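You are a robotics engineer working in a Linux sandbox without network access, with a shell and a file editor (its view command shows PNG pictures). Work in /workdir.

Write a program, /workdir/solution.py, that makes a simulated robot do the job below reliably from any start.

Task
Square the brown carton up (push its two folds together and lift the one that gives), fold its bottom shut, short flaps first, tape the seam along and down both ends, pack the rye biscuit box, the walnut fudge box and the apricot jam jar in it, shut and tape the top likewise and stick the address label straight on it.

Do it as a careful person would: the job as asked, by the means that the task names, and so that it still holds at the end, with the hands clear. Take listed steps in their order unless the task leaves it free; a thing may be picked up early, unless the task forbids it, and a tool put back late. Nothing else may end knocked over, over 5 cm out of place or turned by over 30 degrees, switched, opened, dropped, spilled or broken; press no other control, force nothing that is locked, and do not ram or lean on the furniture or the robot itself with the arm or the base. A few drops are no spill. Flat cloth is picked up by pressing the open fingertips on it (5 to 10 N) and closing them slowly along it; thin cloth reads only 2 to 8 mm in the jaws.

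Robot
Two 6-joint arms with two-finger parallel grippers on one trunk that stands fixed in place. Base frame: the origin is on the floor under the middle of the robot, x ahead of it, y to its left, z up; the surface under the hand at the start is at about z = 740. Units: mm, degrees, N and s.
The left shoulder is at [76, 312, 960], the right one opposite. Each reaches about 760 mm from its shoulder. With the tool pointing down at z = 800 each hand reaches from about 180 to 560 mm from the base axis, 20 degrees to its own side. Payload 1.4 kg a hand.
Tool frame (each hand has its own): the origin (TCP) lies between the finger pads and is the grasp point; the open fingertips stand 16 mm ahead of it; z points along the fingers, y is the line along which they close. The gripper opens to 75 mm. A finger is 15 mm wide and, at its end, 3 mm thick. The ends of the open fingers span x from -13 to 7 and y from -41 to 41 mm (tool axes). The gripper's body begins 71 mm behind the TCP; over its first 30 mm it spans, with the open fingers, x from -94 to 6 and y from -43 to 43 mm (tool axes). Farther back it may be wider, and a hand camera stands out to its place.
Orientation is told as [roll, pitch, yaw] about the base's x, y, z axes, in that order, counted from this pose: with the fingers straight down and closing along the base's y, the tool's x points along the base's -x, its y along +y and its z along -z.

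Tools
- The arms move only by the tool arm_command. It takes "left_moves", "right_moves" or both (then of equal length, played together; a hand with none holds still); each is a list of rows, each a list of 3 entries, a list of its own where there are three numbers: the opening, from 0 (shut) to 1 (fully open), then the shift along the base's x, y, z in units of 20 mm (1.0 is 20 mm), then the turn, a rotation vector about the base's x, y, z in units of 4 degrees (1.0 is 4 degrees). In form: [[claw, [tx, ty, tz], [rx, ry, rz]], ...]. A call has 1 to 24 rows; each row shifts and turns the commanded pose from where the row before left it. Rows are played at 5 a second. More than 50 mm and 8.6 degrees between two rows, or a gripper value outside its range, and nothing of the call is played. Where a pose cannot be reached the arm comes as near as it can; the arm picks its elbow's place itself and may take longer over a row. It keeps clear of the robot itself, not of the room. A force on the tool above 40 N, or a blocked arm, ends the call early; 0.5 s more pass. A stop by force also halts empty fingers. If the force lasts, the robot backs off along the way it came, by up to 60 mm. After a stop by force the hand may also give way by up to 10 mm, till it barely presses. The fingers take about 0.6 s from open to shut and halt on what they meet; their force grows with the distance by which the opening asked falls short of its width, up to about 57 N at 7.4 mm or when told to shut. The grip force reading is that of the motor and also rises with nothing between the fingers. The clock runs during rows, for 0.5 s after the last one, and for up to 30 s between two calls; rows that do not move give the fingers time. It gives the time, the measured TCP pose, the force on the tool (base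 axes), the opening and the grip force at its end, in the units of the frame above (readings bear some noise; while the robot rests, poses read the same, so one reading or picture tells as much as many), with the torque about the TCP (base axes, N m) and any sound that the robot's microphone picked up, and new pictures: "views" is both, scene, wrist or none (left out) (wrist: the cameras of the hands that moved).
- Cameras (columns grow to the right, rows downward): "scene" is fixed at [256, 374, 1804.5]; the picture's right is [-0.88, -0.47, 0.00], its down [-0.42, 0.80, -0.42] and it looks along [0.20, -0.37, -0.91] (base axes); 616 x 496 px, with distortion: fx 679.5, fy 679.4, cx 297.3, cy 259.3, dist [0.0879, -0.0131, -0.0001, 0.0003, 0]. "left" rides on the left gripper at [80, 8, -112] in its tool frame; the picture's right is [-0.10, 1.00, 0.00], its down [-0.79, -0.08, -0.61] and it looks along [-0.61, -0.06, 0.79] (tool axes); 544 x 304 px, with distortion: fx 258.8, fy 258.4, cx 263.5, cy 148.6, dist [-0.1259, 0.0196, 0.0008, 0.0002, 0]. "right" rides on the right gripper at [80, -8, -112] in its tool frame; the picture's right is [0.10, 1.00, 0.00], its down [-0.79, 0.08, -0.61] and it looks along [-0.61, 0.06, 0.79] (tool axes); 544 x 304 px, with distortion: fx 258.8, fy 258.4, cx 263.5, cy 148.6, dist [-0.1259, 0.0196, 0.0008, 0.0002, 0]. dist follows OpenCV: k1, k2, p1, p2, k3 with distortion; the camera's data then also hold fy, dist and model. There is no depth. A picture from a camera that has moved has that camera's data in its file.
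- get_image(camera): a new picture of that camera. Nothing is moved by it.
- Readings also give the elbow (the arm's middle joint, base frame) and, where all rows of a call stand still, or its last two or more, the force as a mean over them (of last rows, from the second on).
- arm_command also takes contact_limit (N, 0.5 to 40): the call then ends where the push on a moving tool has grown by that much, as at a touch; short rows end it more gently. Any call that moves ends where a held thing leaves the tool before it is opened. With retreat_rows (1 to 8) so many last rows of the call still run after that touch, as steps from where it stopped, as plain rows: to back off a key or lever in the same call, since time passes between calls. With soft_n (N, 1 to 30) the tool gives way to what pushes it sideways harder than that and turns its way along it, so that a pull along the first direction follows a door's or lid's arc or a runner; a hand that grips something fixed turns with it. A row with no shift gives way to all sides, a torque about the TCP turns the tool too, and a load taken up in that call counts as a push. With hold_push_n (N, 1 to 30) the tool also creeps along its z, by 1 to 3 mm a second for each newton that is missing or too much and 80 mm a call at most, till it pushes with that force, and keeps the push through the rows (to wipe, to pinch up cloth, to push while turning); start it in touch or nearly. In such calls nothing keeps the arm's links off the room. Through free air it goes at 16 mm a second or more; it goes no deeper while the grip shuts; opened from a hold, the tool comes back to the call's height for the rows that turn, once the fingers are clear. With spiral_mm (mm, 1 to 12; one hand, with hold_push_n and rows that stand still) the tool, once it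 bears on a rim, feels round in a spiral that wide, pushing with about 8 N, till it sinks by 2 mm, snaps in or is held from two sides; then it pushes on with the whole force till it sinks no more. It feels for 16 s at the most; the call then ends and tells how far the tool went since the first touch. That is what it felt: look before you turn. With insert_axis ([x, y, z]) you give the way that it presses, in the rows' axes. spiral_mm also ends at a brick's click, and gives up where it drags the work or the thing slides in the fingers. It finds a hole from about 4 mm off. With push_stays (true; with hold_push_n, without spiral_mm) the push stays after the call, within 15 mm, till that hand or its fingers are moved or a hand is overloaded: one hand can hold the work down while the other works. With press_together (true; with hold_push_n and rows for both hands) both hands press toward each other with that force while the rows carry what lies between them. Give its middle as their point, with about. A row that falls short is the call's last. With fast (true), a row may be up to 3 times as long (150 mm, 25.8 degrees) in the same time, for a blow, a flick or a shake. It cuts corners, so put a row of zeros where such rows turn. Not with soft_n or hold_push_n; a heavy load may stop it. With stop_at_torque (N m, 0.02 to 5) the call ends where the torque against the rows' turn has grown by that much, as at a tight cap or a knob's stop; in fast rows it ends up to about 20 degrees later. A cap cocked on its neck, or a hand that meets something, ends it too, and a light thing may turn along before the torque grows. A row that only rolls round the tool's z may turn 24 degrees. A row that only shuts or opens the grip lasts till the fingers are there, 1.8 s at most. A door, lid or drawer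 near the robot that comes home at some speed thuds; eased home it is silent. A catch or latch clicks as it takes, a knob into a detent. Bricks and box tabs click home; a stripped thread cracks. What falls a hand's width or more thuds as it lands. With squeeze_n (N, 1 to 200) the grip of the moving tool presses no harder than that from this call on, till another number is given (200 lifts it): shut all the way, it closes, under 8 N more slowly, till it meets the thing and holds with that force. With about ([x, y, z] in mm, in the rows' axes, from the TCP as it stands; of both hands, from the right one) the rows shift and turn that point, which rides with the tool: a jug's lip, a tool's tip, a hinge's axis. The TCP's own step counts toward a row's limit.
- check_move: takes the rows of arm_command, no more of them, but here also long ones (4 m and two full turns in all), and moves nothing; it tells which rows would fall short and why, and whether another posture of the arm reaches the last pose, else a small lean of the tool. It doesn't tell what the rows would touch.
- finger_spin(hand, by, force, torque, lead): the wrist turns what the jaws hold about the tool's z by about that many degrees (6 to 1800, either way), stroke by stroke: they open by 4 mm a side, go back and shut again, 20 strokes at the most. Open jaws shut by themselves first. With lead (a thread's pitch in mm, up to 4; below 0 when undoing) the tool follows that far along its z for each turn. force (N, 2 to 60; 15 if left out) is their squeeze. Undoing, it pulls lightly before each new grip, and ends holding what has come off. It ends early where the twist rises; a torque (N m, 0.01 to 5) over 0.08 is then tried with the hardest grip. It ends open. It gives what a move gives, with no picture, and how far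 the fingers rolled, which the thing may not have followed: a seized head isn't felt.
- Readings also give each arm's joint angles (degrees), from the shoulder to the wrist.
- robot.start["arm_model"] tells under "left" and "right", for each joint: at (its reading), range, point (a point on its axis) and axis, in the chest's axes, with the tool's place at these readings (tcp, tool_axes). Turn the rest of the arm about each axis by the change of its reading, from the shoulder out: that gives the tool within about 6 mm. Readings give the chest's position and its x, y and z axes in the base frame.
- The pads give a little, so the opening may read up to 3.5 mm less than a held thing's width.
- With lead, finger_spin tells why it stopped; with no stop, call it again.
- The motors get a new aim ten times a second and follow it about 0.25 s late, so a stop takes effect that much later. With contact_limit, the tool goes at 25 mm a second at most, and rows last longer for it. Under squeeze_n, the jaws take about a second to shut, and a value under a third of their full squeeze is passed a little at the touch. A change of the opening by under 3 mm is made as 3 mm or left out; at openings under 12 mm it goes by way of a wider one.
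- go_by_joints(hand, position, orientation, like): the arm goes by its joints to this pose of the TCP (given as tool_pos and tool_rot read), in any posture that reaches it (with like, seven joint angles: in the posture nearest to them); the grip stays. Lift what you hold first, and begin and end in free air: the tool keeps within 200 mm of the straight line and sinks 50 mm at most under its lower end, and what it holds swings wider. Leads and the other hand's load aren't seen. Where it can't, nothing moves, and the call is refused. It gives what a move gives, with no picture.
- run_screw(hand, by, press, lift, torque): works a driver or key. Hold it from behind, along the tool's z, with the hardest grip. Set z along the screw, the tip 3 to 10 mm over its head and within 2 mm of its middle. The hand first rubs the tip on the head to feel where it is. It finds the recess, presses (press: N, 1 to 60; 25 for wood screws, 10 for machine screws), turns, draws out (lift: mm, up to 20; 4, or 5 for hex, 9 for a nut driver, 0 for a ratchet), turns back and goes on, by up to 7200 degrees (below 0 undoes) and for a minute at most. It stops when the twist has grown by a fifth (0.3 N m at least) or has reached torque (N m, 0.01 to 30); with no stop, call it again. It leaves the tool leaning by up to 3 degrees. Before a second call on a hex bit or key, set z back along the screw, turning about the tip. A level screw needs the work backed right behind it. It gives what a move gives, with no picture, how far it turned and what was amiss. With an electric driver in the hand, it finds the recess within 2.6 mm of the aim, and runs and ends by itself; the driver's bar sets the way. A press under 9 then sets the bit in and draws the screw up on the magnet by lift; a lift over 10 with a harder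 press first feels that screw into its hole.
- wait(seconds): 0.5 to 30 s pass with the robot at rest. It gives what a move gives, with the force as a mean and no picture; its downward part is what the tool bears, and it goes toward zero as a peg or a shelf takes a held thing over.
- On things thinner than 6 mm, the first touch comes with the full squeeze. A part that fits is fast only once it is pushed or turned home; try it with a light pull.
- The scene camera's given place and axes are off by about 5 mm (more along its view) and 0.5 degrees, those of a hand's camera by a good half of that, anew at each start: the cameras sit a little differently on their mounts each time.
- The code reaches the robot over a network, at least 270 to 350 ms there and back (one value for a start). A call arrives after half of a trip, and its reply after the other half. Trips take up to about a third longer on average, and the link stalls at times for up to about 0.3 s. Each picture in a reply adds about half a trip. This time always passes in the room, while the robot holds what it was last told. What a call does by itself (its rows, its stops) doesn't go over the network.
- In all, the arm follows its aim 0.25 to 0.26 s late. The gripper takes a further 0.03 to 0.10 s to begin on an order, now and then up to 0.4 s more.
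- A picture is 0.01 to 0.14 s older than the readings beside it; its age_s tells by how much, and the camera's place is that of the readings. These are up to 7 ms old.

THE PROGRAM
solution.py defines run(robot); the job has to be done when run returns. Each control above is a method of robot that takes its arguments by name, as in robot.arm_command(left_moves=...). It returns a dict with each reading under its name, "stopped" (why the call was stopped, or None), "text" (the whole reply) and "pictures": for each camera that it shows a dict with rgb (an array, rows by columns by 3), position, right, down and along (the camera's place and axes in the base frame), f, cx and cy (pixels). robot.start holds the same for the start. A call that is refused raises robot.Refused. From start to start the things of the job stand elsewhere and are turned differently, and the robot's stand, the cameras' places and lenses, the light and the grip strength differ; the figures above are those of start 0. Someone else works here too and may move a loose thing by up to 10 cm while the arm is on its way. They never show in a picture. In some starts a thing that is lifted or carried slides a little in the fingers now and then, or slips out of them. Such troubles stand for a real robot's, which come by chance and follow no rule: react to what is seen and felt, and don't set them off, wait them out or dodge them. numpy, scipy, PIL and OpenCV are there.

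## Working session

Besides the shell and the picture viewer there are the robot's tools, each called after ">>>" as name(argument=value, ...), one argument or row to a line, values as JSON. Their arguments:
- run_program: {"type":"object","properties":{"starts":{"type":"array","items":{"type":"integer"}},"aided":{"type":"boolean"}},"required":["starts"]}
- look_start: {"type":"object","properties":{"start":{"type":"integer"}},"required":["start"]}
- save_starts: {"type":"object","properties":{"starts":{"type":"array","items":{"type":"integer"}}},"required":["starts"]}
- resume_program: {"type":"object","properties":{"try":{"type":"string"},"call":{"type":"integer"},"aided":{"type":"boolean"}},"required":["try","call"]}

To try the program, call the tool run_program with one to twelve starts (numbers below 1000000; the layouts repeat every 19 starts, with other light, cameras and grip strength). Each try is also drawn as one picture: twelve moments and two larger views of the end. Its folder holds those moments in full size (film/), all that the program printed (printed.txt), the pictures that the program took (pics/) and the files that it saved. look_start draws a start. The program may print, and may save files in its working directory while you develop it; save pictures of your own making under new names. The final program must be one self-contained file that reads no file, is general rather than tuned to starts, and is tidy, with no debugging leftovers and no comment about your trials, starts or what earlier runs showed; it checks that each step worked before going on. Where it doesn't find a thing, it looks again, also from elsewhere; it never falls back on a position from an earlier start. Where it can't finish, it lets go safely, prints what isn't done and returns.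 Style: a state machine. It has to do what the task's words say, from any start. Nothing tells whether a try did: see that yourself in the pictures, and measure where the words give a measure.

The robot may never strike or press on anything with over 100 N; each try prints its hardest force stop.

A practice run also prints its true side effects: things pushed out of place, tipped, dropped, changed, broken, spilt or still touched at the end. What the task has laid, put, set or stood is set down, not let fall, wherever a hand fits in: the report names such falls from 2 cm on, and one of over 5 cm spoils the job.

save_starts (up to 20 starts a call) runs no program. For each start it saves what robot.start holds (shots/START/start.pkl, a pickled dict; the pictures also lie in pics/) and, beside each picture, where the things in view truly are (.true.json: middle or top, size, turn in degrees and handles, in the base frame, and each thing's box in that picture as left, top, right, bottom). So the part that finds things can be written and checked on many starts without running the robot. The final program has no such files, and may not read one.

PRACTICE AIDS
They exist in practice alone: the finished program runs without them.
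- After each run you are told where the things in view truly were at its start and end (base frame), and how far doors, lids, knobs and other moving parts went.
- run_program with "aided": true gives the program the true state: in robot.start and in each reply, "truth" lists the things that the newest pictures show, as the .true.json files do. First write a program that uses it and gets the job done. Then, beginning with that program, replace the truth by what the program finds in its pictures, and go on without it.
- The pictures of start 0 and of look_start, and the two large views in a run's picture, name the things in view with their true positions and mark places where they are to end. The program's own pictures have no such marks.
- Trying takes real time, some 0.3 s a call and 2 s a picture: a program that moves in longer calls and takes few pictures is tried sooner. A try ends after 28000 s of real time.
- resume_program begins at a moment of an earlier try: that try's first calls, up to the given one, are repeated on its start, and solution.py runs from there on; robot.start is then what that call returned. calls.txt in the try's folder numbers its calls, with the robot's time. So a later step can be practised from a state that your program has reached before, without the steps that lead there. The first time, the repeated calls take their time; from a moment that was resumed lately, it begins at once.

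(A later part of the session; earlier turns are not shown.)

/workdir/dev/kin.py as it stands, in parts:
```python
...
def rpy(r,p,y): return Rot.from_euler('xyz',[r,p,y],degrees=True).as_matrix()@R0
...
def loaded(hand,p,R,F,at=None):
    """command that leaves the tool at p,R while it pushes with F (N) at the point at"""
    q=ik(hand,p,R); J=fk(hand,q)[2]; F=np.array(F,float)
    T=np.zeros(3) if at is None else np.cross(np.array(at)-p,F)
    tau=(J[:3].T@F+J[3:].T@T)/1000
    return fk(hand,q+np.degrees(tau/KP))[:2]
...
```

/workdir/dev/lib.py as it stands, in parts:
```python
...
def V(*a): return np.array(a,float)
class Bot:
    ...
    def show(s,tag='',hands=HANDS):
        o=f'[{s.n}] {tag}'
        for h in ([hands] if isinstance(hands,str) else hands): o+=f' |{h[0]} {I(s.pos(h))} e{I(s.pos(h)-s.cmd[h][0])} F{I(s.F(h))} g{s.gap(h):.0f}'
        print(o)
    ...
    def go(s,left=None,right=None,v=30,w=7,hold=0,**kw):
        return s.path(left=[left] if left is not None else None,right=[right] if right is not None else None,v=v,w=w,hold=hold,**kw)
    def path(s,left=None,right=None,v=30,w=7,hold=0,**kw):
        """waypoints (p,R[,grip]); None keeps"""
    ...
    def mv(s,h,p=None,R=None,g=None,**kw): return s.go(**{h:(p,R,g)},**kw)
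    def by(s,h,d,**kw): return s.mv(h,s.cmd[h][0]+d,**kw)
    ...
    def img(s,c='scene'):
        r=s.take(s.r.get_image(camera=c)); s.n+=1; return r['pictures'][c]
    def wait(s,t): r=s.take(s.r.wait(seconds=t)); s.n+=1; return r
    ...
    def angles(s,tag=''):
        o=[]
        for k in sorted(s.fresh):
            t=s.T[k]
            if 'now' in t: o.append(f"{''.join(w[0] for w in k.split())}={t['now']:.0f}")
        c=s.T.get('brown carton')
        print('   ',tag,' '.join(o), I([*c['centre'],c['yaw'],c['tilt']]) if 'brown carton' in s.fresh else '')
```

View /workdir/v/a.png

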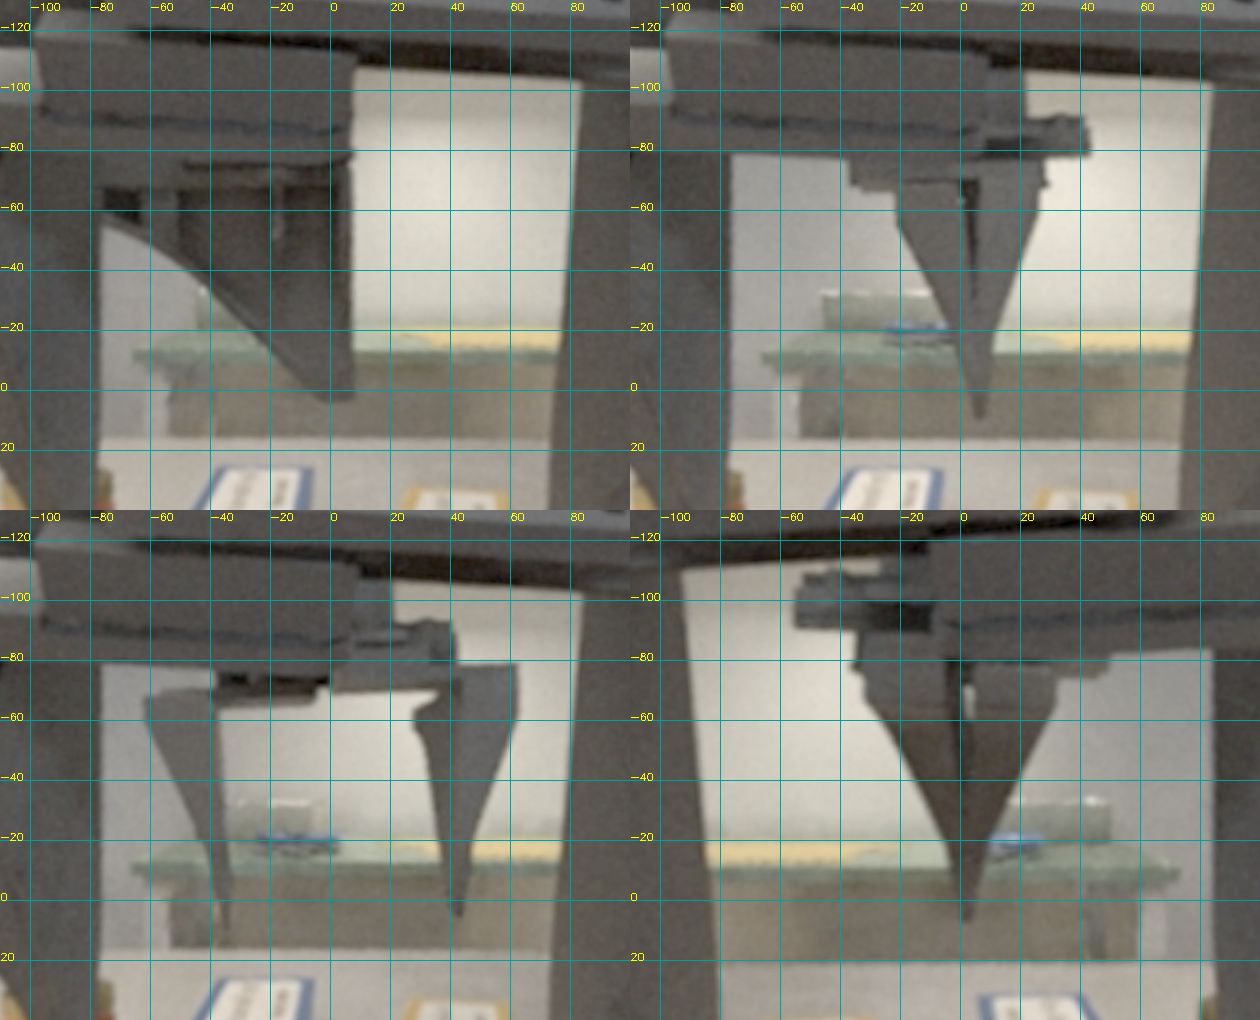

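```bash
cd /workdir; cat > solution.py <<'E'
import sys; sys.path.insert(0,'/workdir/dev')
from lib import *
def run(robot):
    b=Bot(robot); b.verb=25; D=rpy(0,0,0)
    b.go(left=(V(359,90,830),D,0),right=(V(359,-190,830),D,0))
    b.go(left=(V(359,90,757),D),right=(V(359,-190,761),D),v=10); b.show()
    b.go(left=(V(335,60,757),D),right=(V(335,-220,761),D),v=8); b.show()
    b.go(left=(V(335,60,830),D),right=(V(335,-220,830),D)); b.img(); b.angles()
    c=V(*b.T['brown carton']['centre']); Y0=c[1]-25
    RL=rpy(-33,0,0); RR=rpy(24,0,0); x=c[0]-15
    tip=lambda t,R: t-R@V(0,0,16)+V(0,Y0,0)
    tl=V(x,140,742); tr=V(x,-240,742)
    b.go(left=(tip(tl+V(0,0,60),RL),RL,0),right=(tip(tr+V(0,0,60),RR),RR,0))
    z={'left':741,'right':742}
    def pose(f,th):
        t=np.radians(th)
        a=V(x,127-f*.15,z['left']+1); c=V(x,-77-150*np.cos(t)+f*.15,z['right']+2+150*np.sin(t)-max(0,th-20)*.2)
        return loaded('left',tip(a,RL),RL,V(0,-f,-f*.15),a+V(0,Y0,0)),loaded('right',tip(c,RR),RR,V(0,f,0),c+V(0,Y0,0))
    def push(L):
        P=[pose(*x) for x in L]; b.path(left=[p[0] for p in P],right=[p[1] for p in P],v=7,w=3); b.img(); b.show(L[-1]); b.angles()
    b.go(left=(tip(V(x,136,742),RL),RL),right=(tip(V(x,-236,749),RR),RR),v=12); b.show()
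    push([(0,2),(10,2)])
    push([(12,5),(12,10),(10,15),(6,22)])
    push([(4,30),(3,45),(2,60)])
    push([(1,75),(1,90)])
    def rel(tag,y=-190):
        p=b.cmd['right'][0]
        b.mv('right',V(x,y+Y0,p[2]),v=8); b.img(); b.angles(tag+' released'); b.wait(10); b.img(); b.angles('10 s')
    push([(0,100)])
    rel('100')
E
```

```text
(no output)
```

>>> run_program(
  starts=[7],
  aided=true,
)

```text
start 7: the program ran to its end; ended at 45 s after 21 calls; force stops 0; side effects: none; picture: runs/012_start7/film.png
truly, at the start (base frame, mm): brown carton middle [359.0, 25.0, 742.0], turned -90.0 degrees; rye biscuit box middle [400.0, 240.0, 760.0], turned -90.0 degrees; brown carton inside top [312.0, 25.0, 818.0], turned -90.0 degrees; walnut fudge box middle [305.0, 212.0, 758.0], turned -80.0 degrees; apricot jam jar middle [495.0, 230.0, 765.0], turned -90.0 degrees; address label middle [485.0, -320.0, 815.0], turned -90.0 degrees; brown carton back wall middle [359.0, -125.0, 751.0], turned to 178.0 degrees (shut 90.0, open 0.0); brown carton back bottom flap middle [268.0, -125.0, 751.0], turned to 0.0 degrees (shut 90.0, open 0.0); brown carton back top flap middle [451.0, -125.0, 751.0], turned to 0.0 degrees (shut 90.0, open 0.0); brown carton front bottom flap middle [268.0, 25.0, 742.0], turned to 0.0 degrees (shut 90.0, open 0.0); brown carton left wall middle [359.0, 50.0, 748.0], turned to 2.0 degrees (shut 90.0, open 0.0); brown carton left bottom flap middle [272.0, 50.0, 748.0], turned to 0.0 degrees (shut 90.0, open 0.0); brown carton left top flap middle [447.0, 50.0, 748.0], turned to 0.0 degrees (shut 90.0, open 0.0); brown carton front top flap middle [451.0, 25.0, 742.0], turned to 0.0 degrees (shut 90.0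, open 0.0); label feeder middle [515.0, -320.0, 777.0], turned -90.0 degrees; red tape gun middle [386.0, -455.0, 769.0], turned 0.0 degrees
truly, at the end (base frame, mm): brown carton middle [349.0, 12.0, 742.0], turned -90.0 degrees; rye biscuit box middle [400.0, 240.0, 760.0], turned -90.0 degrees; brown carton inside top [302.0, 11.0, 818.0], turned -90.0 degrees; walnut fudge box middle [304.0, 214.0, 758.0], turned -80.0 degrees; apricot jam jar middle [495.0, 230.0, 765.0], turned -90.0 degrees; address label middle [485.0, -320.0, 815.0], turned -90.0 degrees; brown carton left wall middle [349.0, 63.0, 801.0], turned to 48.2 degrees (shut 90.0, open 0.0); brown carton left bottom flap middle [262.0, 63.0, 801.0], turned to 0.0 degrees (shut 90.0, open 0.0); brown carton right wall middle [349.0, -140.0, 798.0], turned to 48.2 degrees (shut 90.0, open 0.0); brown carton back wall middle [349.0, -88.0, 857.0], turned to 131.8 degrees (shut 90.0, open 0.0); brown carton right bottom flap middle [262.0, -140.0, 798.0], turned to 0.0 degrees (shut 90.0, open 0.0); brown carton left top flap middle [436.0, 62.0, 800.0], turned to 1.5 degrees (shut 90.0, open 0.0); brown carton front bottom flap middle [258.0, 11.0, 742.0], turned to 0.2 degrees (shut 90.0, open 0.0); brown carton back bottom flap middle [258.0, -88.0, 857.0], turned to 0.0 degrees (shut 90.0, open 0.0); brown carton right top flap middle [437.0, -140.0, 798.0], turned to -0.0 degrees (shut 90.0, open 0.0); brown carton front top flap middle [440.0, 12.0, 742.0], turned to 0.2 degrees (shut 90.0, open 0.0)
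truly, parts that move: brown carton back wall turns from 90 (shut) to 0 (open) degrees: 178 at the start, 75.5 to 178 on the way, 131.8 at the end; brown carton back bottom flap turns from 90 (shut) to 0 (open) degrees: 0 at the start, 0 to 0 on the way, 0 at the end; brown carton back top flap turns from 90 (shut) to 0 (open) degrees: 0 at the start, 0 to 0 on the way, -0 at the end; brown carton front bottom flap turns from 90 (shut) to 0 (open) degrees: 0 at the start, 0 to 0.2 on the way, 0.2 at the end; brown carton left wall turns from 90 (shut) to 0 (open) degrees: 2 at the start, 2 to 104.5 on the way, 48.2 at the end; brown carton left bottom flap turns from 90 (shut) to 0 (open) degrees: 0 at the start, 0 to 0 on the way, 0 at the end; brown carton left top flap turns from 90 (shut) to 0 (open) degrees: 0 at the start, 0 to 9 on the way, 1.5 at the end; brown carton front top flap turns from 90 (shut) to 0 (open) degrees: 0 at the start, 0 to 0.2 on the way, 0.2 at the end
[2]  |l (359,89,762) e(0,-1,6) F(-1,1,11) g0 |r (359,-190,767) e(0,0,6) F(1,0,15) g0
[3]  |l (342,76,762) e(7,16,5) F(4,5,15) g0 |r (353,-202,766) e(18,18,5) F(3,5,16) g0
     bbf=0 btf=0 bw=178 fbf=0 ftf=0 lbf=0 ltf=0 lw=2 (344,11,742,-88,0)
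[7]  |l (329,129,759) e(0,-2,4) F(-2,0,6) g0 |r (329,-258,764) e(0,-1,1) F(-3,1,2) g0
[9] (10, 2) |l (330,116,758) e(-2,13,-8) F(-2,9,1) g0 |r (326,-242,766) e(-2,-17,-8) F(1,-9,0) g0
     bbf=0 btf=0 bw=178 fbf=0 ftf=0 lbf=0 ltf=0 lw=2 (345,13,742,-89,0)
[11] (6, 22) |l (330,118,757) e(-1,8,-4) F(2,4,1) g0 |r (326,-236,813) e(-2,-14,-7) F(0,-7,0) g0
     bbf=0 btf=0 bw=178 fbf=0 ftf=0 lbf=0 ltf=0 lw=2 (345,15,755,-89,8)
[13] (2, 60) |l (329,125,755) e(0,7,-2) F(-1,7,8) g0 |r (319,-205,872) e(-10,-37,-11) F(-2,-13,3) g0
     bbf=0 btf=0 bw=134 fbf=0 ftf=0 lbf=0 ltf=0 lw=46 rbf=0 rtf=-0 (346,21,745,-90,2)
[15] (1, 90) |l (329,126,755) e(0,6,-1) F(3,7,9) g0 |r (323,-85,909) e(-6,10,13) F(-1,-2,15) g0
     bbf=0 bw=88 fbf=0 ftf=0 lbf=0 ltf=0 lw=92 rbf=0 rtf=-0 rw=92 (347,20,743,-89,1)
[17] (0, 100) |l (330,126,755) e(1,4,0) F(2,9,4) g0 |r (320,-61,906) e(-9,10,16) F(-2,-4,18) g0
     bbf=0 btf=0 bw=76 fbf=0 lbf=0 ltf=9 lw=104 rbf=0 rtf=-0 rw=104 (347,11,743,-91,1)
    100 released bbf=0 btf=-0 bw=132 fbf=0 ftf=0 lbf=0 ltf=2 lw=48 rbf=0 rtf=-0 (349,12,742,-90,0)
    10 s bbf=0 btf=-0 bw=132 fbf=0 ftf=0 lbf=0 ltf=2 lw=48 rbf=0 rtf=-0 (349,12,742,-90,0)
```

```bash
cd /workdir; tail -3 runs/012*/calls.txt; cat > solution.py <<'E'
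import sys; sys.path.insert(0,'/workdir/dev')
from lib import *
def run(robot):
    b=Bot(robot); b.verb=25; D=rpy(0,0,0)
    R=rpy(0,0,90); x=349; yB=12-100
    def at(th,yB=yB):
        t=np.radians(th); return V(x,yB-150*np.cos(t)-2,745+150*np.sin(t))-R@V(-30,0,-8)
    b.mv('right',V(x,-260,900)); b.mv('right',at(48)+V(0,-30,0),R)
    b.path(right=[(at(t),R) for t in range(50,101,5)],v=8); b.img(); b.show(); b.angles()
    b.by('left',V(0,70,60),v=15); b.mv('left',V(330,330,950),D); b.img(); b.angles()
    lo=100
    for top in (120,135,150):
        yB=b.T['brown carton']['centre'][1]-100
        b.path(right=[(at(t,yB),R) for t in range(lo,top+1,5)],v=8); b.img(); b.show(top,'right'); b.angles()
        lo=max(60,top-60)
        b.path(right=[(at(t,yB),R) for t in range(top,lo-1,-5)],v=8); b.img(); b.angles('back')
        b.wait(10); b.img(); b.angles('10 s')
E
```

```text
19 32.9 s get_image
20 43.9 s wait
21 44.2 s get_image
```

>>> resume_program(
  try="012_start7",
  call=21,
  aided=true,
)

```text
start 7: the program ran to its end; ended at 140 s after 31 calls; force stops 0; side effects: none; picture: runs/013_start7/film.png
truly, at the start (base frame, mm): brown carton middle [359.0, 25.0, 742.0], turned -90.0 degrees; rye biscuit box middle [400.0, 240.0, 760.0], turned -90.0 degrees; brown carton inside top [312.0, 25.0, 818.0], turned -90.0 degrees; walnut fudge box middle [305.0, 212.0, 758.0], turned -80.0 degrees; apricot jam jar middle [495.0, 230.0, 765.0], turned -90.0 degrees; address label middle [485.0, -320.0, 815.0], turned -90.0 degrees; brown carton back wall middle [359.0, -125.0, 751.0], turned to 178.0 degrees (shut 90.0, open 0.0); brown carton back bottom flap middle [268.0, -125.0, 751.0], turned to 0.0 degrees (shut 90.0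, open 0.0); brown carton back top flap middle [451.0, -125.0, 751.0], turned to 0.0 degrees (shut 90.0, open 0.0); brown carton front bottom flap middle [268.0, 25.0, 742.0], turned to 0.0 degrees (shut 90.0, open 0.0); brown carton left wall middle [359.0, 50.0, 748.0], turned to 2.0 degrees (shut 90.0, open 0.0); brown carton left bottom flap middle [272.0, 50.0, 748.0], turned to 0.0 degrees (shut 90.0, open 0.0); brown carton left top flap middle [447.0, 50.0, 748.0], turned to 0.0 degrees (shut 90.0, open 0.0); brown carton front top flap middle [451.0, 25.0, 742.0], turned to 0.0 degrees (shut 90.0, open 0.0); label feeder middle [515.0, -320.0, 777.0], turned -90.0 degrees; red tape gun middle [386.0, -455.0, 769.0], turned 0.0 degrees
truly, at the end (base frame, mm): brown carton middle [344.0, 104.0, 742.0], turned -88.0 degrees; rye biscuit box middle [401.0, 264.0, 760.0], turned -92.0 degrees; brown carton inside top [297.0, 103.0, 818.0], turned -88.0 degrees; walnut fudge box middle [301.0, 256.0, 758.0], turned -88.0 degrees; apricot jam jar middle [495.0, 230.0, 765.0], turned -90.0 degrees; address label middle [485.0, -320.0, 815.0], turned -90.0 degrees; brown carton back wall middle [349.0, -31.0, 811.0], turned to 154.2 degrees (shut 90.0, open 0.0); brown carton right wall middle [350.0, -64.0, 775.0], turned to 25.8 degrees (shut 90.0, open 0.0); brown carton back top flap middle [440.0, -28.0, 811.0], turned to -0.0 degrees (shut 90.0, open 0.0); brown carton back bottom flap middle [258.0, -34.0, 811.0], turned to 0.0 degrees (shut 90.0, open 0.0); brown carton right top flap middle [437.0, -61.0, 775.0], turned to -0.0 degrees (shut 90.0, open 0.0); brown carton right bottom flap middle [263.0, -67.0, 775.0], turned to -0.0 degrees (shut 90.0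, open 0.0); brown carton left wall middle [343.0, 137.0, 778.0], turned to 25.8 degrees (shut 90.0, open 0.0); brown carton front top flap middle [436.0, 107.0, 742.0], turned to 0.2 degrees (shut 90.0, open 0.0); brown carton front bottom flap middle [253.0, 101.0, 742.0], turned to 0.2 degrees (shut 90.0, open 0.0); brown carton left top flap middle [431.0, 140.0, 778.0], turned to 0.9 degrees (shut 90.0, open 0.0)
truly, parts that move: brown carton back wall turns from 90 (shut) to 0 (open) degrees: 178 at the start, 75.5 to 178 on the way, 154.2 at the end; brown carton back bottom flap turns from 90 (shut) to 0 (open) degrees: 0 at the start, 0 to 0 on the way, 0 at the end; brown carton back top flap turns from 90 (shut) to 0 (open) degrees: 0 at the start, 0 to 0 on the way, -0 at the end; brown carton front bottom flap turns from 90 (shut) to 0 (open) degrees: 0 at the start, 0 to 0.2 on the way, 0.2 at the end; brown carton left wall turns from 90 (shut) to 0 (open) degrees: 2 at the start, 2 to 104.5 on the way, 25.8 at the end; brown carton left bottom flap turns from 90 (shut) to 0 (open) degrees: 0 at the start, 0 to 0 on the way, 0 at the end; brown carton left top flap turns from 90 (shut) to 0 (open) degrees: 0 at the start, 0 to 9 on the way, 0.9 at the end; brown carton front top flap turns from 90 (shut) to 0 (open) degrees: 0 at the start, 0 to 0.2 on the way, 0.2 at the end
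[5]  |l (328,123,755) e(0,0,0) F(0,2,3) g0 |r (346,-128,900) e(-3,-34,15) F(0,-7,15) g0
     bbf=0 btf=-0 bw=107 fbf=0 ftf=0 lbf=0 ltf=2 lw=73 rbf=0 (349,16,742,-90,0)
     bbf=0 btf=-0 bw=108 fbf=0 ftf=0 lbf=0 ltf=1 lw=72 rbf=0 (349,17,742,-90,0)
[10] 120 |r (345,-98,901) e(-4,-58,34) F(0,-6,32) g0
     bbf=0 btf=-0 bw=97 fbf=0 ftf=0 lbf=0 ltf=1 lw=83 rbf=0 (349,17,742,-90,0)
    back bbf=0 btf=-0 bw=132 ftf=0 lbf=0 ltf=1 lw=48 rbf=0 (352,54,742,-91,0)
    10 s bbf=0 btf=-0 bw=132 ftf=0 lbf=0 ltf=1 lw=48 rbf=0 (352,54,742,-91,0)
[18] 135 |r (344,-64,894) e(-5,-92,51) F(3,-14,32) g0
     bbf=0 btf=-0 bw=110 fbf=0 ftf=0 lbf=0 ltf=1 lw=70 rbf=-0 rtf=-0 (345,81,742,-89,0)
    back bbf=0 btf=-0 bw=132 fbf=0 ftf=0 lbf=0 ltf=1 lw=48 rbf=-0 (345,82,742,-89,0)
    10 s bbf=0 btf=-0 bw=132 fbf=0 ftf=0 lbf=0 ltf=1 lw=48 rbf=-0 (345,82,742,-89,0)
[26] 150 |r (349,75,814) e(0,-5,2) F(-2,-5,1) g0
     bbf=0 btf=-0 bw=160 fbf=0 ftf=0 lbf=0 ltf=1 lw=20 rbf=-0 (344,105,742,-88,0)
    back bbf=0 btf=-0 bw=154 fbf=0 ftf=0 lbf=0 ltf=1 lw=26 rbf=-0 (344,104,742,-88,0)
    10 s bbf=0 btf=-0 bw=154 fbf=0 ftf=0 lbf=0 ltf=1 lw=26 rbf=-0 (344,104,742,-88,0)
```

```bash
cd /workdir; ls; ls runs | tail -5; cat dev/kin.py; cat dev/lib.py; cat dev/cam.py; cat dev/sheet.py; cat solution.py
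```

```text
dev
pics
runs
shots
solution.py
start0
v
009_start7
010_start7
011_start7
012_start7
013_start7
import numpy as np
from scipy.spatial.transform import Rotation as Rot
R0=np.diag([-1.,1,-1])
SIDE={'left':1,'right':-1}
LIM=np.array([[-148,173],[-88,118],[2,175],[-88,88],[2,178],[-118,118]],float)
def rot(axis,deg):
    a=np.array(axis,float); return Rot.from_rotvec(a/np.linalg.norm(a)*np.radians(deg)).as_matrix()
X,Y,Z=np.eye(3)
def rpy(r,p,y): return Rot.from_euler('xyz',[r,p,y],degrees=True).as_matrix()@R0
def to_rpy(R): return Rot.from_matrix(R@R0.T).as_euler('xyz',degrees=True)
def frame(z,y=None,x=None):
    z=np.array(z,float); z/=np.linalg.norm(z)
    if y is not None:
        y=np.array(y,float); y=y-z*(y@z); y/=np.linalg.norm(y); x=np.cross(y,z)
    else:
        x=np.array(x,float); x=x-z*(x@z); x/=np.linalg.norm(x); y=np.cross(z,x)
    return np.c_[x,y,z]
FORE=np.hypot(245,60); FA=np.degrees(np.arctan2(60,245))
def ik(hand,p,R,pts=False):
    """six joint readings, or None"""
    s=SIDE[hand]; w=np.array(p,float)-166.3*R[:,2]-44*R[:,0]-[60,300*s,960]
    a=np.degrees(np.arctan2(w[1],w[0])); Rl=rot(Z,-a)@R; z=Rl[:,2]
    yaw=np.degrees(np.arcsin(np.clip(z[1],-1,1))); pit=np.degrees(np.arctan2(-z[2],z[0]))
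    Q=(rot(Y,pit)@rot(Z,yaw)).T@Rl
    roll=np.degrees(np.arctan2(Q[2,1],Q[1,1]))
    r=np.hypot(w[0],w[1])-20-74*np.cos(np.radians(pit)); h=w[2]+74*np.sin(np.radians(pit))
    d=np.hypot(r,h)
    if d>264+FORE or d<20: return None
    A=np.degrees(np.arccos((264**2+d*d-FORE**2)/(2*264*d))); B=np.degrees(np.arccos((264**2+FORE**2-d*d)/(2*264*FORE)))
    q2=90-np.degrees(np.arctan2(h,r))-A
    fp=q2+90-B+FA
    q3=90+fp-q2; q4=pit-fp
    q=np.array([-s*a,q2,q3,q4,90+s*yaw,-s*roll])
    if pts:
        u=rot(Z,a)@X; b=np.array([60,300*s,960.])
        e=b+u*(20+264*np.sin(np.radians(q2)))+Z*264*np.cos(np.radians(q2))
        return q,dict(sh=b+20*u,el=e,j4=b+u*(20+r)+Z*h,w=b+w)
    return q
def margin(hand,p,R):
    q=ik(hand,p,R)
    if q is None: return -99
    return float(np.min(np.minimum(q-LIM[:,0],LIM[:,1]-q)))
def fk(hand,q):
    """TCP, tool axes, Jacobian (mm per rad; rad per rad)"""
    s=SIDE[hand]; o=np.array([60,300*s,960.]); ax=[];pt=[]
    R=rot(Z,-s*q[0]); ax.append(-s*Z); pt.append(o)
    o=o+R@[20,0,0]; ax.append(R@Y); pt.append(o); R=R@rot(Y,q[1])
    o=o+R@[0,0,264]; ax.append(R@Y); pt.append(o); R=R@rot(Y,q[2]-90)
    o=o+R@[245,0,60]; ax.append(R@Y); pt.append(o); R=R@rot(Y,q[3])
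    o=o+R@[74,0,0]; ax.append(s*R@Z); pt.append(o); R=R@rot(Z,s*(q[4]-90))
    ax.append(-s*R@X); pt.append(o); R=R@rot(X,-s*q[5])
    R=R@np.array([[0,0,1.],[0,1,0],[-1,0,0]]); p=o+R@[44,0,166.3]
    return p,R,np.array([np.r_[np.cross(a,p-c),a] for a,c in zip(ax,pt)]).T
KP=np.array([300,280,300,15,14,11.])
def loaded(hand,p,R,F,at=None):
    """command that leaves the tool at p,R while it pushes with F (N) at the point at"""
    q=ik(hand,p,R); J=fk(hand,q)[2]; F=np.array(F,float)
    T=np.zeros(3) if at is None else np.cross(np.array(at)-p,F)
    tau=(J[:3].T@F+J[3:].T@T)/1000
    return fk(hand,q+np.degrees(tau/KP))[:2]
if __name__=='__main__':
    np.set_printoptions(precision=1,suppress=True)
    for h,p,r in (('right',[378.1,-429.1,893.8],(10,20.2,30)),('left',[325.0, 526.2, 957.2],(-20,-10,40))):
        a=fk(h,ik(h,p,rpy(*r))); print(a[0],to_rpy(a[1]))
import numpy as np, pickle, json
from kin import *
np.set_printoptions(precision=1,suppress=True,linewidth=200)
HANDS=('left','right')
def rv(R): return np.degrees(Rot.from_matrix(R).as_rotvec())
def rm(v): return Rot.from_rotvec(np.radians(v)).as_matrix()
def I(v): return '('+','.join(str(int(round(x))) for x in v)+')'
def V(*a): return np.array(a,float)
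class Bot:
    def __init__(s,robot):
        s.r=robot; s.last=robot.start; s.n=0; s.verb=70; s.T={}; s.grip={}; s.cmd={}; s.pics={}
        s.take(robot.start)
        for h in HANDS: s.sync(h); s.grip[h]=1. if s.last[h+'_finger_gap']>70 else 0.
    def take(s,r):
        if 'left_tool_pos' in r: s.last=r
        for t in r.get('truth') or []: s.T[t['name'].replace('brown carton ','')]=t
        s.fresh={t['name'].replace('brown carton ','') for t in r.get('truth') or []}
        s.pics.update(r.get('pictures') or {})
        return r
    def pos(s,h): return V(*s.last[h+'_tool_pos'])
    def ori(s,h): return rpy(*s.last[h+'_tool_rot'])
    def F(s,h): return V(*s.last[h+'_ft_force'])
    def gap(s,h): return s.last[h+'_finger_gap']
    def sync(s,h): s.cmd[h]=(s.pos(h),s.ori(h))
    def show(s,tag='',hands=HANDS):
        o=f'[{s.n}] {tag}'
        for h in ([hands] if isinstance(hands,str) else hands): o+=f' |{h[0]} {I(s.pos(h))} e{I(s.pos(h)-s.cmd[h][0])} F{I(s.F(h))} g{s.gap(h):.0f}'
        print(o)
    def rows(s,tr,**kw):
        """tr: hand -> list of (p,R,grip)"""
        n=max(len(v) for v in tr.values()); r=None
        for i in range(0,n,24):
            a={}
            for h,v in tr.items():
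                v=v+[v[-1]]*(n-len(v)); rows=[]; p,R=s.cmd[h]
                for q,Q,g in v[i:i+24]:
                    rows.append([float(g),((q-p)/20).tolist(),(rv(Q@R.T)/4).tolist()]); p,R=q,Q
                    m=margin(h,q,Q)
                    if m<0: print('  LIMIT',h,q,to_rpy(Q),ik(h,q,Q))
                a[h+'_moves']=rows; s.cmd[h]=(p,R); s.grip[h]=g
            r=s.take(s.r.arm_command(**a,**kw)); s.n+=1
            s.log(tr)
            odd=[l for l in r['text'].split('\n') if not l.startswith(('time_s','left_','right_','chest')) and 'joints allow' not in l and not l.startswith('stops so far')]
            if odd or r['stopped']: print(f'  [{s.n}] note',[l[:s.verb] for l in odd])
            if r['stopped']:
                for h in tr: s.sync(h)
                break
            for h in tr:
                if any(l.startswith(h+' hand out of reach') for l in odd): s.sync(h)
        return r
    def log(s,tr):
        with open('log.jsonl','a') as f:
            for h in HANDS:
                f.write(json.dumps(dict(n=s.n,h=h,moved=h in tr,stopped=bool(s.last['stopped']),cp=s.cmd[h][0].tolist(),cr=to_rpy(s.cmd[h][1]).tolist(),p=s.last[h+'_tool_pos'],r=s.last[h+'_tool_rot'],q=s.last[h+'_joint angles'],F=s.last[h+'_ft_force'],T=s.last[h+'_wrist_torque']))+'\n')
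    def go(s,left=None,right=None,v=30,w=7,hold=0,**kw):
        return s.path(left=[left] if left is not None else None,right=[right] if right is not None else None,v=v,w=w,hold=hold,**kw)
    def path(s,left=None,right=None,v=30,w=7,hold=0,**kw):
        """waypoints (p,R[,grip]); None keeps"""
        W={h:x for h,x in (('left',left),('right',right)) if x is not None}
        cur={h:(*s.cmd[h],s.grip[h]) for h in W}; tr={h:[] for h in W}
        for k in range(max(len(x) for x in W.values())):
            nx={}
            for h in W:
                t=tuple(W[h][min(k,len(W[h])-1)])+(None,None)
                nx[h]=tuple(cur[h][j] if t[j] is None else (np.array(t[j],float) if j<2 else t[j]) for j in range(3))
            n=max(1,*[int(np.ceil(max(np.linalg.norm(nx[h][0]-cur[h][0])/v,np.linalg.norm(rv(nx[h][1]@cur[h][1].T))/w)-1e-6)) for h in W])
            for h in W:
                d=rv(nx[h][1]@cur[h][1].T)
                for i in range(1,n+1): tr[h].append((cur[h][0]+(nx[h][0]-cur[h][0])*i/n,rm(d*i/n)@cur[h][1],nx[h][2]))
            cur=nx
        for h in W: tr[h]+=[tr[h][-1]]*hold
        return s.rows(tr,**kw)
    def mv(s,h,p=None,R=None,g=None,**kw): return s.go(**{h:(p,R,g)},**kw)
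    def by(s,h,d,**kw): return s.mv(h,s.cmd[h][0]+d,**kw)
    def jaw(s,h,g,**kw): return s.mv(h,g=g,hold=2,**kw)
    def img(s,c='scene'):
        r=s.take(s.r.get_image(camera=c)); s.n+=1; return r['pictures'][c]
    def wait(s,t): r=s.take(s.r.wait(seconds=t)); s.n+=1; return r
    def joints(s,h,p,R,**kw):
        r=s.take(s.r.go_by_joints(hand=h,position=[float(x) for x in p],orientation=to_rpy(R).tolist(),**kw)); s.n+=1; s.cmd[h]=(np.array(p,float),R); return r
    def angles(s,tag=''):
        o=[]
        for k in sorted(s.fresh):
            t=s.T[k]
            if 'now' in t: o.append(f"{''.join(w[0] for w in k.split())}={t['now']:.0f}")
        c=s.T.get('brown carton')
        print('   ',tag,' '.join(o), I([*c['centre'],c['yaw'],c['tilt']]) if 'brown carton' in s.fresh else '')
import numpy as np, cv2, json
from PIL import Image
class Cam:
    def __init__(s,d,rgb=None):
        s.p=np.array(d['position'],float); s.R=np.c_[d['right'],d['down'],d['along']].astype(float)
        s.K=np.array([[d['f'],0,d['cx']],[0,d.get('fy',d['f']),d['cy']],[0,0,1.]]); s.D=np.array(d.get('dist',[0]*5),float)
        s.rgb=d['rgb'] if rgb is None else rgb
    @staticmethod
    def load(f): return Cam(json.load(open(f.replace('.png','.json'))),np.array(Image.open(f).convert('RGB')))
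    def proj(s,P):
        P=np.asarray(P,float); c=(P-s.p)@s.R; zz=np.maximum(c[...,2],1e-3); x=c[...,0]/zz; y=c[...,1]/zz; r=np.minimum(x*x+y*y,3); k1,k2,p1,p2,k3=s.D
        return np.stack([(x*k+2*p1*x*y+p2*(r+2*x*x))*s.K[0,0]+s.K[0,2],(y*k+2*p2*x*y+p1*(r+2*y*y))*s.K[1,1]+s.K[1,2]],-1)
    def ray(s,uv):
        uv=np.asarray(uv,float); n=cv2.undistortPointsIter(uv.reshape(-1,1,2),s.K,s.D,None,None,(3,30,1e-7)).reshape(-1,2)
        d=np.c_[n,np.ones(len(n))]@s.R.T; return (d/np.linalg.norm(d,axis=1,keepdims=True)).reshape(uv.shape[:-1]+(3,))
    def at(s,uv,z):
        d=s.ray(uv); return s.p+d*((z-s.p[2])/d[...,2])[...,None]
    def plan(s,z,x0,x1,y0,y1,k=1.):
        xs=np.arange(x1,x0,-1/k); ys=np.arange(y1,y0,-1/k)
        P=np.stack([*np.meshgrid(xs,ys,indexing='ij'),np.full((len(xs),len(ys)),z)],-1); uv=s.proj(P).astype(np.float32)
        return cv2.remap(s.rgb,uv[...,0],uv[...,1],cv2.INTER_CUBIC)
def grid(im,x0,x1,y0,y1,k,step=20):
    im=im.copy(); o=im.copy()
    for x in range(int(np.ceil(x0/step)*step),int(x1),step):
        r=int((x1-x)*k); cv2.line(o,(0,r),(im.shape[1],r),(0,255,255),1); cv2.putText(im,str(x),(2,r-2),0,.35,(255,255,0)); cv2.putText(o,str(x),(2,r-2),0,.35,(255,255,0))
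    for y in range(int(np.ceil(y0/step)*step),int(y1),step):
        c=int((y1-y)*k); cv2.line(o,(c,0),(c,im.shape[0]),(0,255,255),1); cv2.putText(im,str(y),(c+2,10),0,.35,(255,255,0)); cv2.putText(o,str(y),(c+2,10),0,.35,(255,255,0))
    return cv2.addWeighted(im,.75,o,.25,0)
import sys,glob,os
from PIL import Image,ImageDraw
def sheet(files,out,cols=3,scale=1.0,crop=None):
    ims=[Image.open(f).convert('RGB') for f in files]
    if crop: ims=[i.crop(crop) for i in ims]
    ims=[i.resize((int(i.width*scale),int(i.height*scale)),Image.LANCZOS) for i in ims]
    w=max(i.width for i in ims)
    rows=[ims[i:i+cols] for i in range(0,len(ims),cols)]
    W=Image.new('RGB',(w*min(cols,len(ims)),sum(max(i.height for i in r) for r in rows))); y=0;k=0
    for r in rows:
        for j,i in enumerate(r):
            W.paste(i,(j*w,y)); ImageDraw.Draw(W).text((j*w+3,y+3),os.path.basename(files[k]),fill=(255,255,0)); k+=1
        y+=max(i.height for i in r)
    W.save(out)
if __name__=='__main__':
    # sheet.py run pattern cols scale [crop]
    run=sys.argv[1]
    run=sorted(glob.glob('/workdir/runs/*'))[-1] if run=='last' else glob.glob(f'/workdir/runs/{run}*')[0]
    fs=[]
    for p in sys.argv[2].split(','): fs+=sorted(glob.glob(f'{run}/pics/{p}.png') if '/' not in p else glob.glob(f'{run}/{p}.png'))
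    sheet(fs,'/workdir/v/a.png',int(sys.argv[3]),float(sys.argv[4]),tuple(map(int,sys.argv[5].split(','))) if len(sys.argv)>5 else None)
    print(run,len(fs))
import sys; sys.path.insert(0,'/workdir/dev')
from lib import *
def run(robot):
    b=Bot(robot); b.verb=25; D=rpy(0,0,0)
    R=rpy(0,0,90); x=349; yB=12-100
    def at(th,yB=yB):
        t=np.radians(th); return V(x,yB-150*np.cos(t)-2,745+150*np.sin(t))-R@V(-30,0,-8)
    b.mv('right',V(x,-260,900)); b.mv('right',at(48)+V(0,-30,0),R)
    b.path(right=[(at(t),R) for t in range(50,101,5)],v=8); b.img(); b.show(); b.angles()
    b.by('left',V(0,70,60),v=15); b.mv('left',V(330,330,950),D); b.img(); b.angles()
    lo=100
    for top in (120,135,150):
        yB=b.T['brown carton']['centre'][1]-100
        b.path(right=[(at(t,yB),R) for t in range(lo,top+1,5)],v=8); b.img(); b.show(top,'right'); b.angles()
        lo=max(60,top-60)
        b.path(right=[(at(t,yB),R) for t in range(top,lo-1,-5)],v=8); b.img(); b.angles('back')
        b.wait(10); b.img(); b.angles('10 s')
```

>>> look_start(
  start=7,
)

```text
time_s: 0.0
left_tool_pos: [339.2, 202.2, 956.6]
left_tool_rot: [-0.3, -0.2, -0.3]
left_ft_force: [-0.7, -0.5, -0.5]
left_wrist_torque: [0.01, 0.0, 0.01]
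left_finger_gap: 75.0
left_grip_force: 0.1
left_joint angles: [16.7, 14.3, 0.0, 93.7, 71.7, 89.7, 16.4]
left_elbow: [142.0, 275.0, 1215.9]
right_tool_pos: [315.6, -109.7, 957.1]
right_tool_rot: [0.5, -0.1, 0.1]
right_ft_force: [0.3, -0.1, 0.0]
right_wrist_torque: [0.0, 0.01, 0.01]
right_finger_gap: 75.0
right_grip_force: 0.0
right_joint angles: [32.3, 18.0, 0.0, 88.8, 72.8, 89.7, 32.2]
right_elbow: [146.1, -245.9, 1210.9]
chest position: [0.1, 0.1, 960.1]
chest axes: [[1.0, 0.0, 0.0], [0.0, 1.0, 0.0], [0.0, 0.0, 1.0]]
pictures: runs/014_start7/pics/000_scene.png, runs/014_start7/pics/000_right.png, runs/014_start7/pics/000_left.png
```

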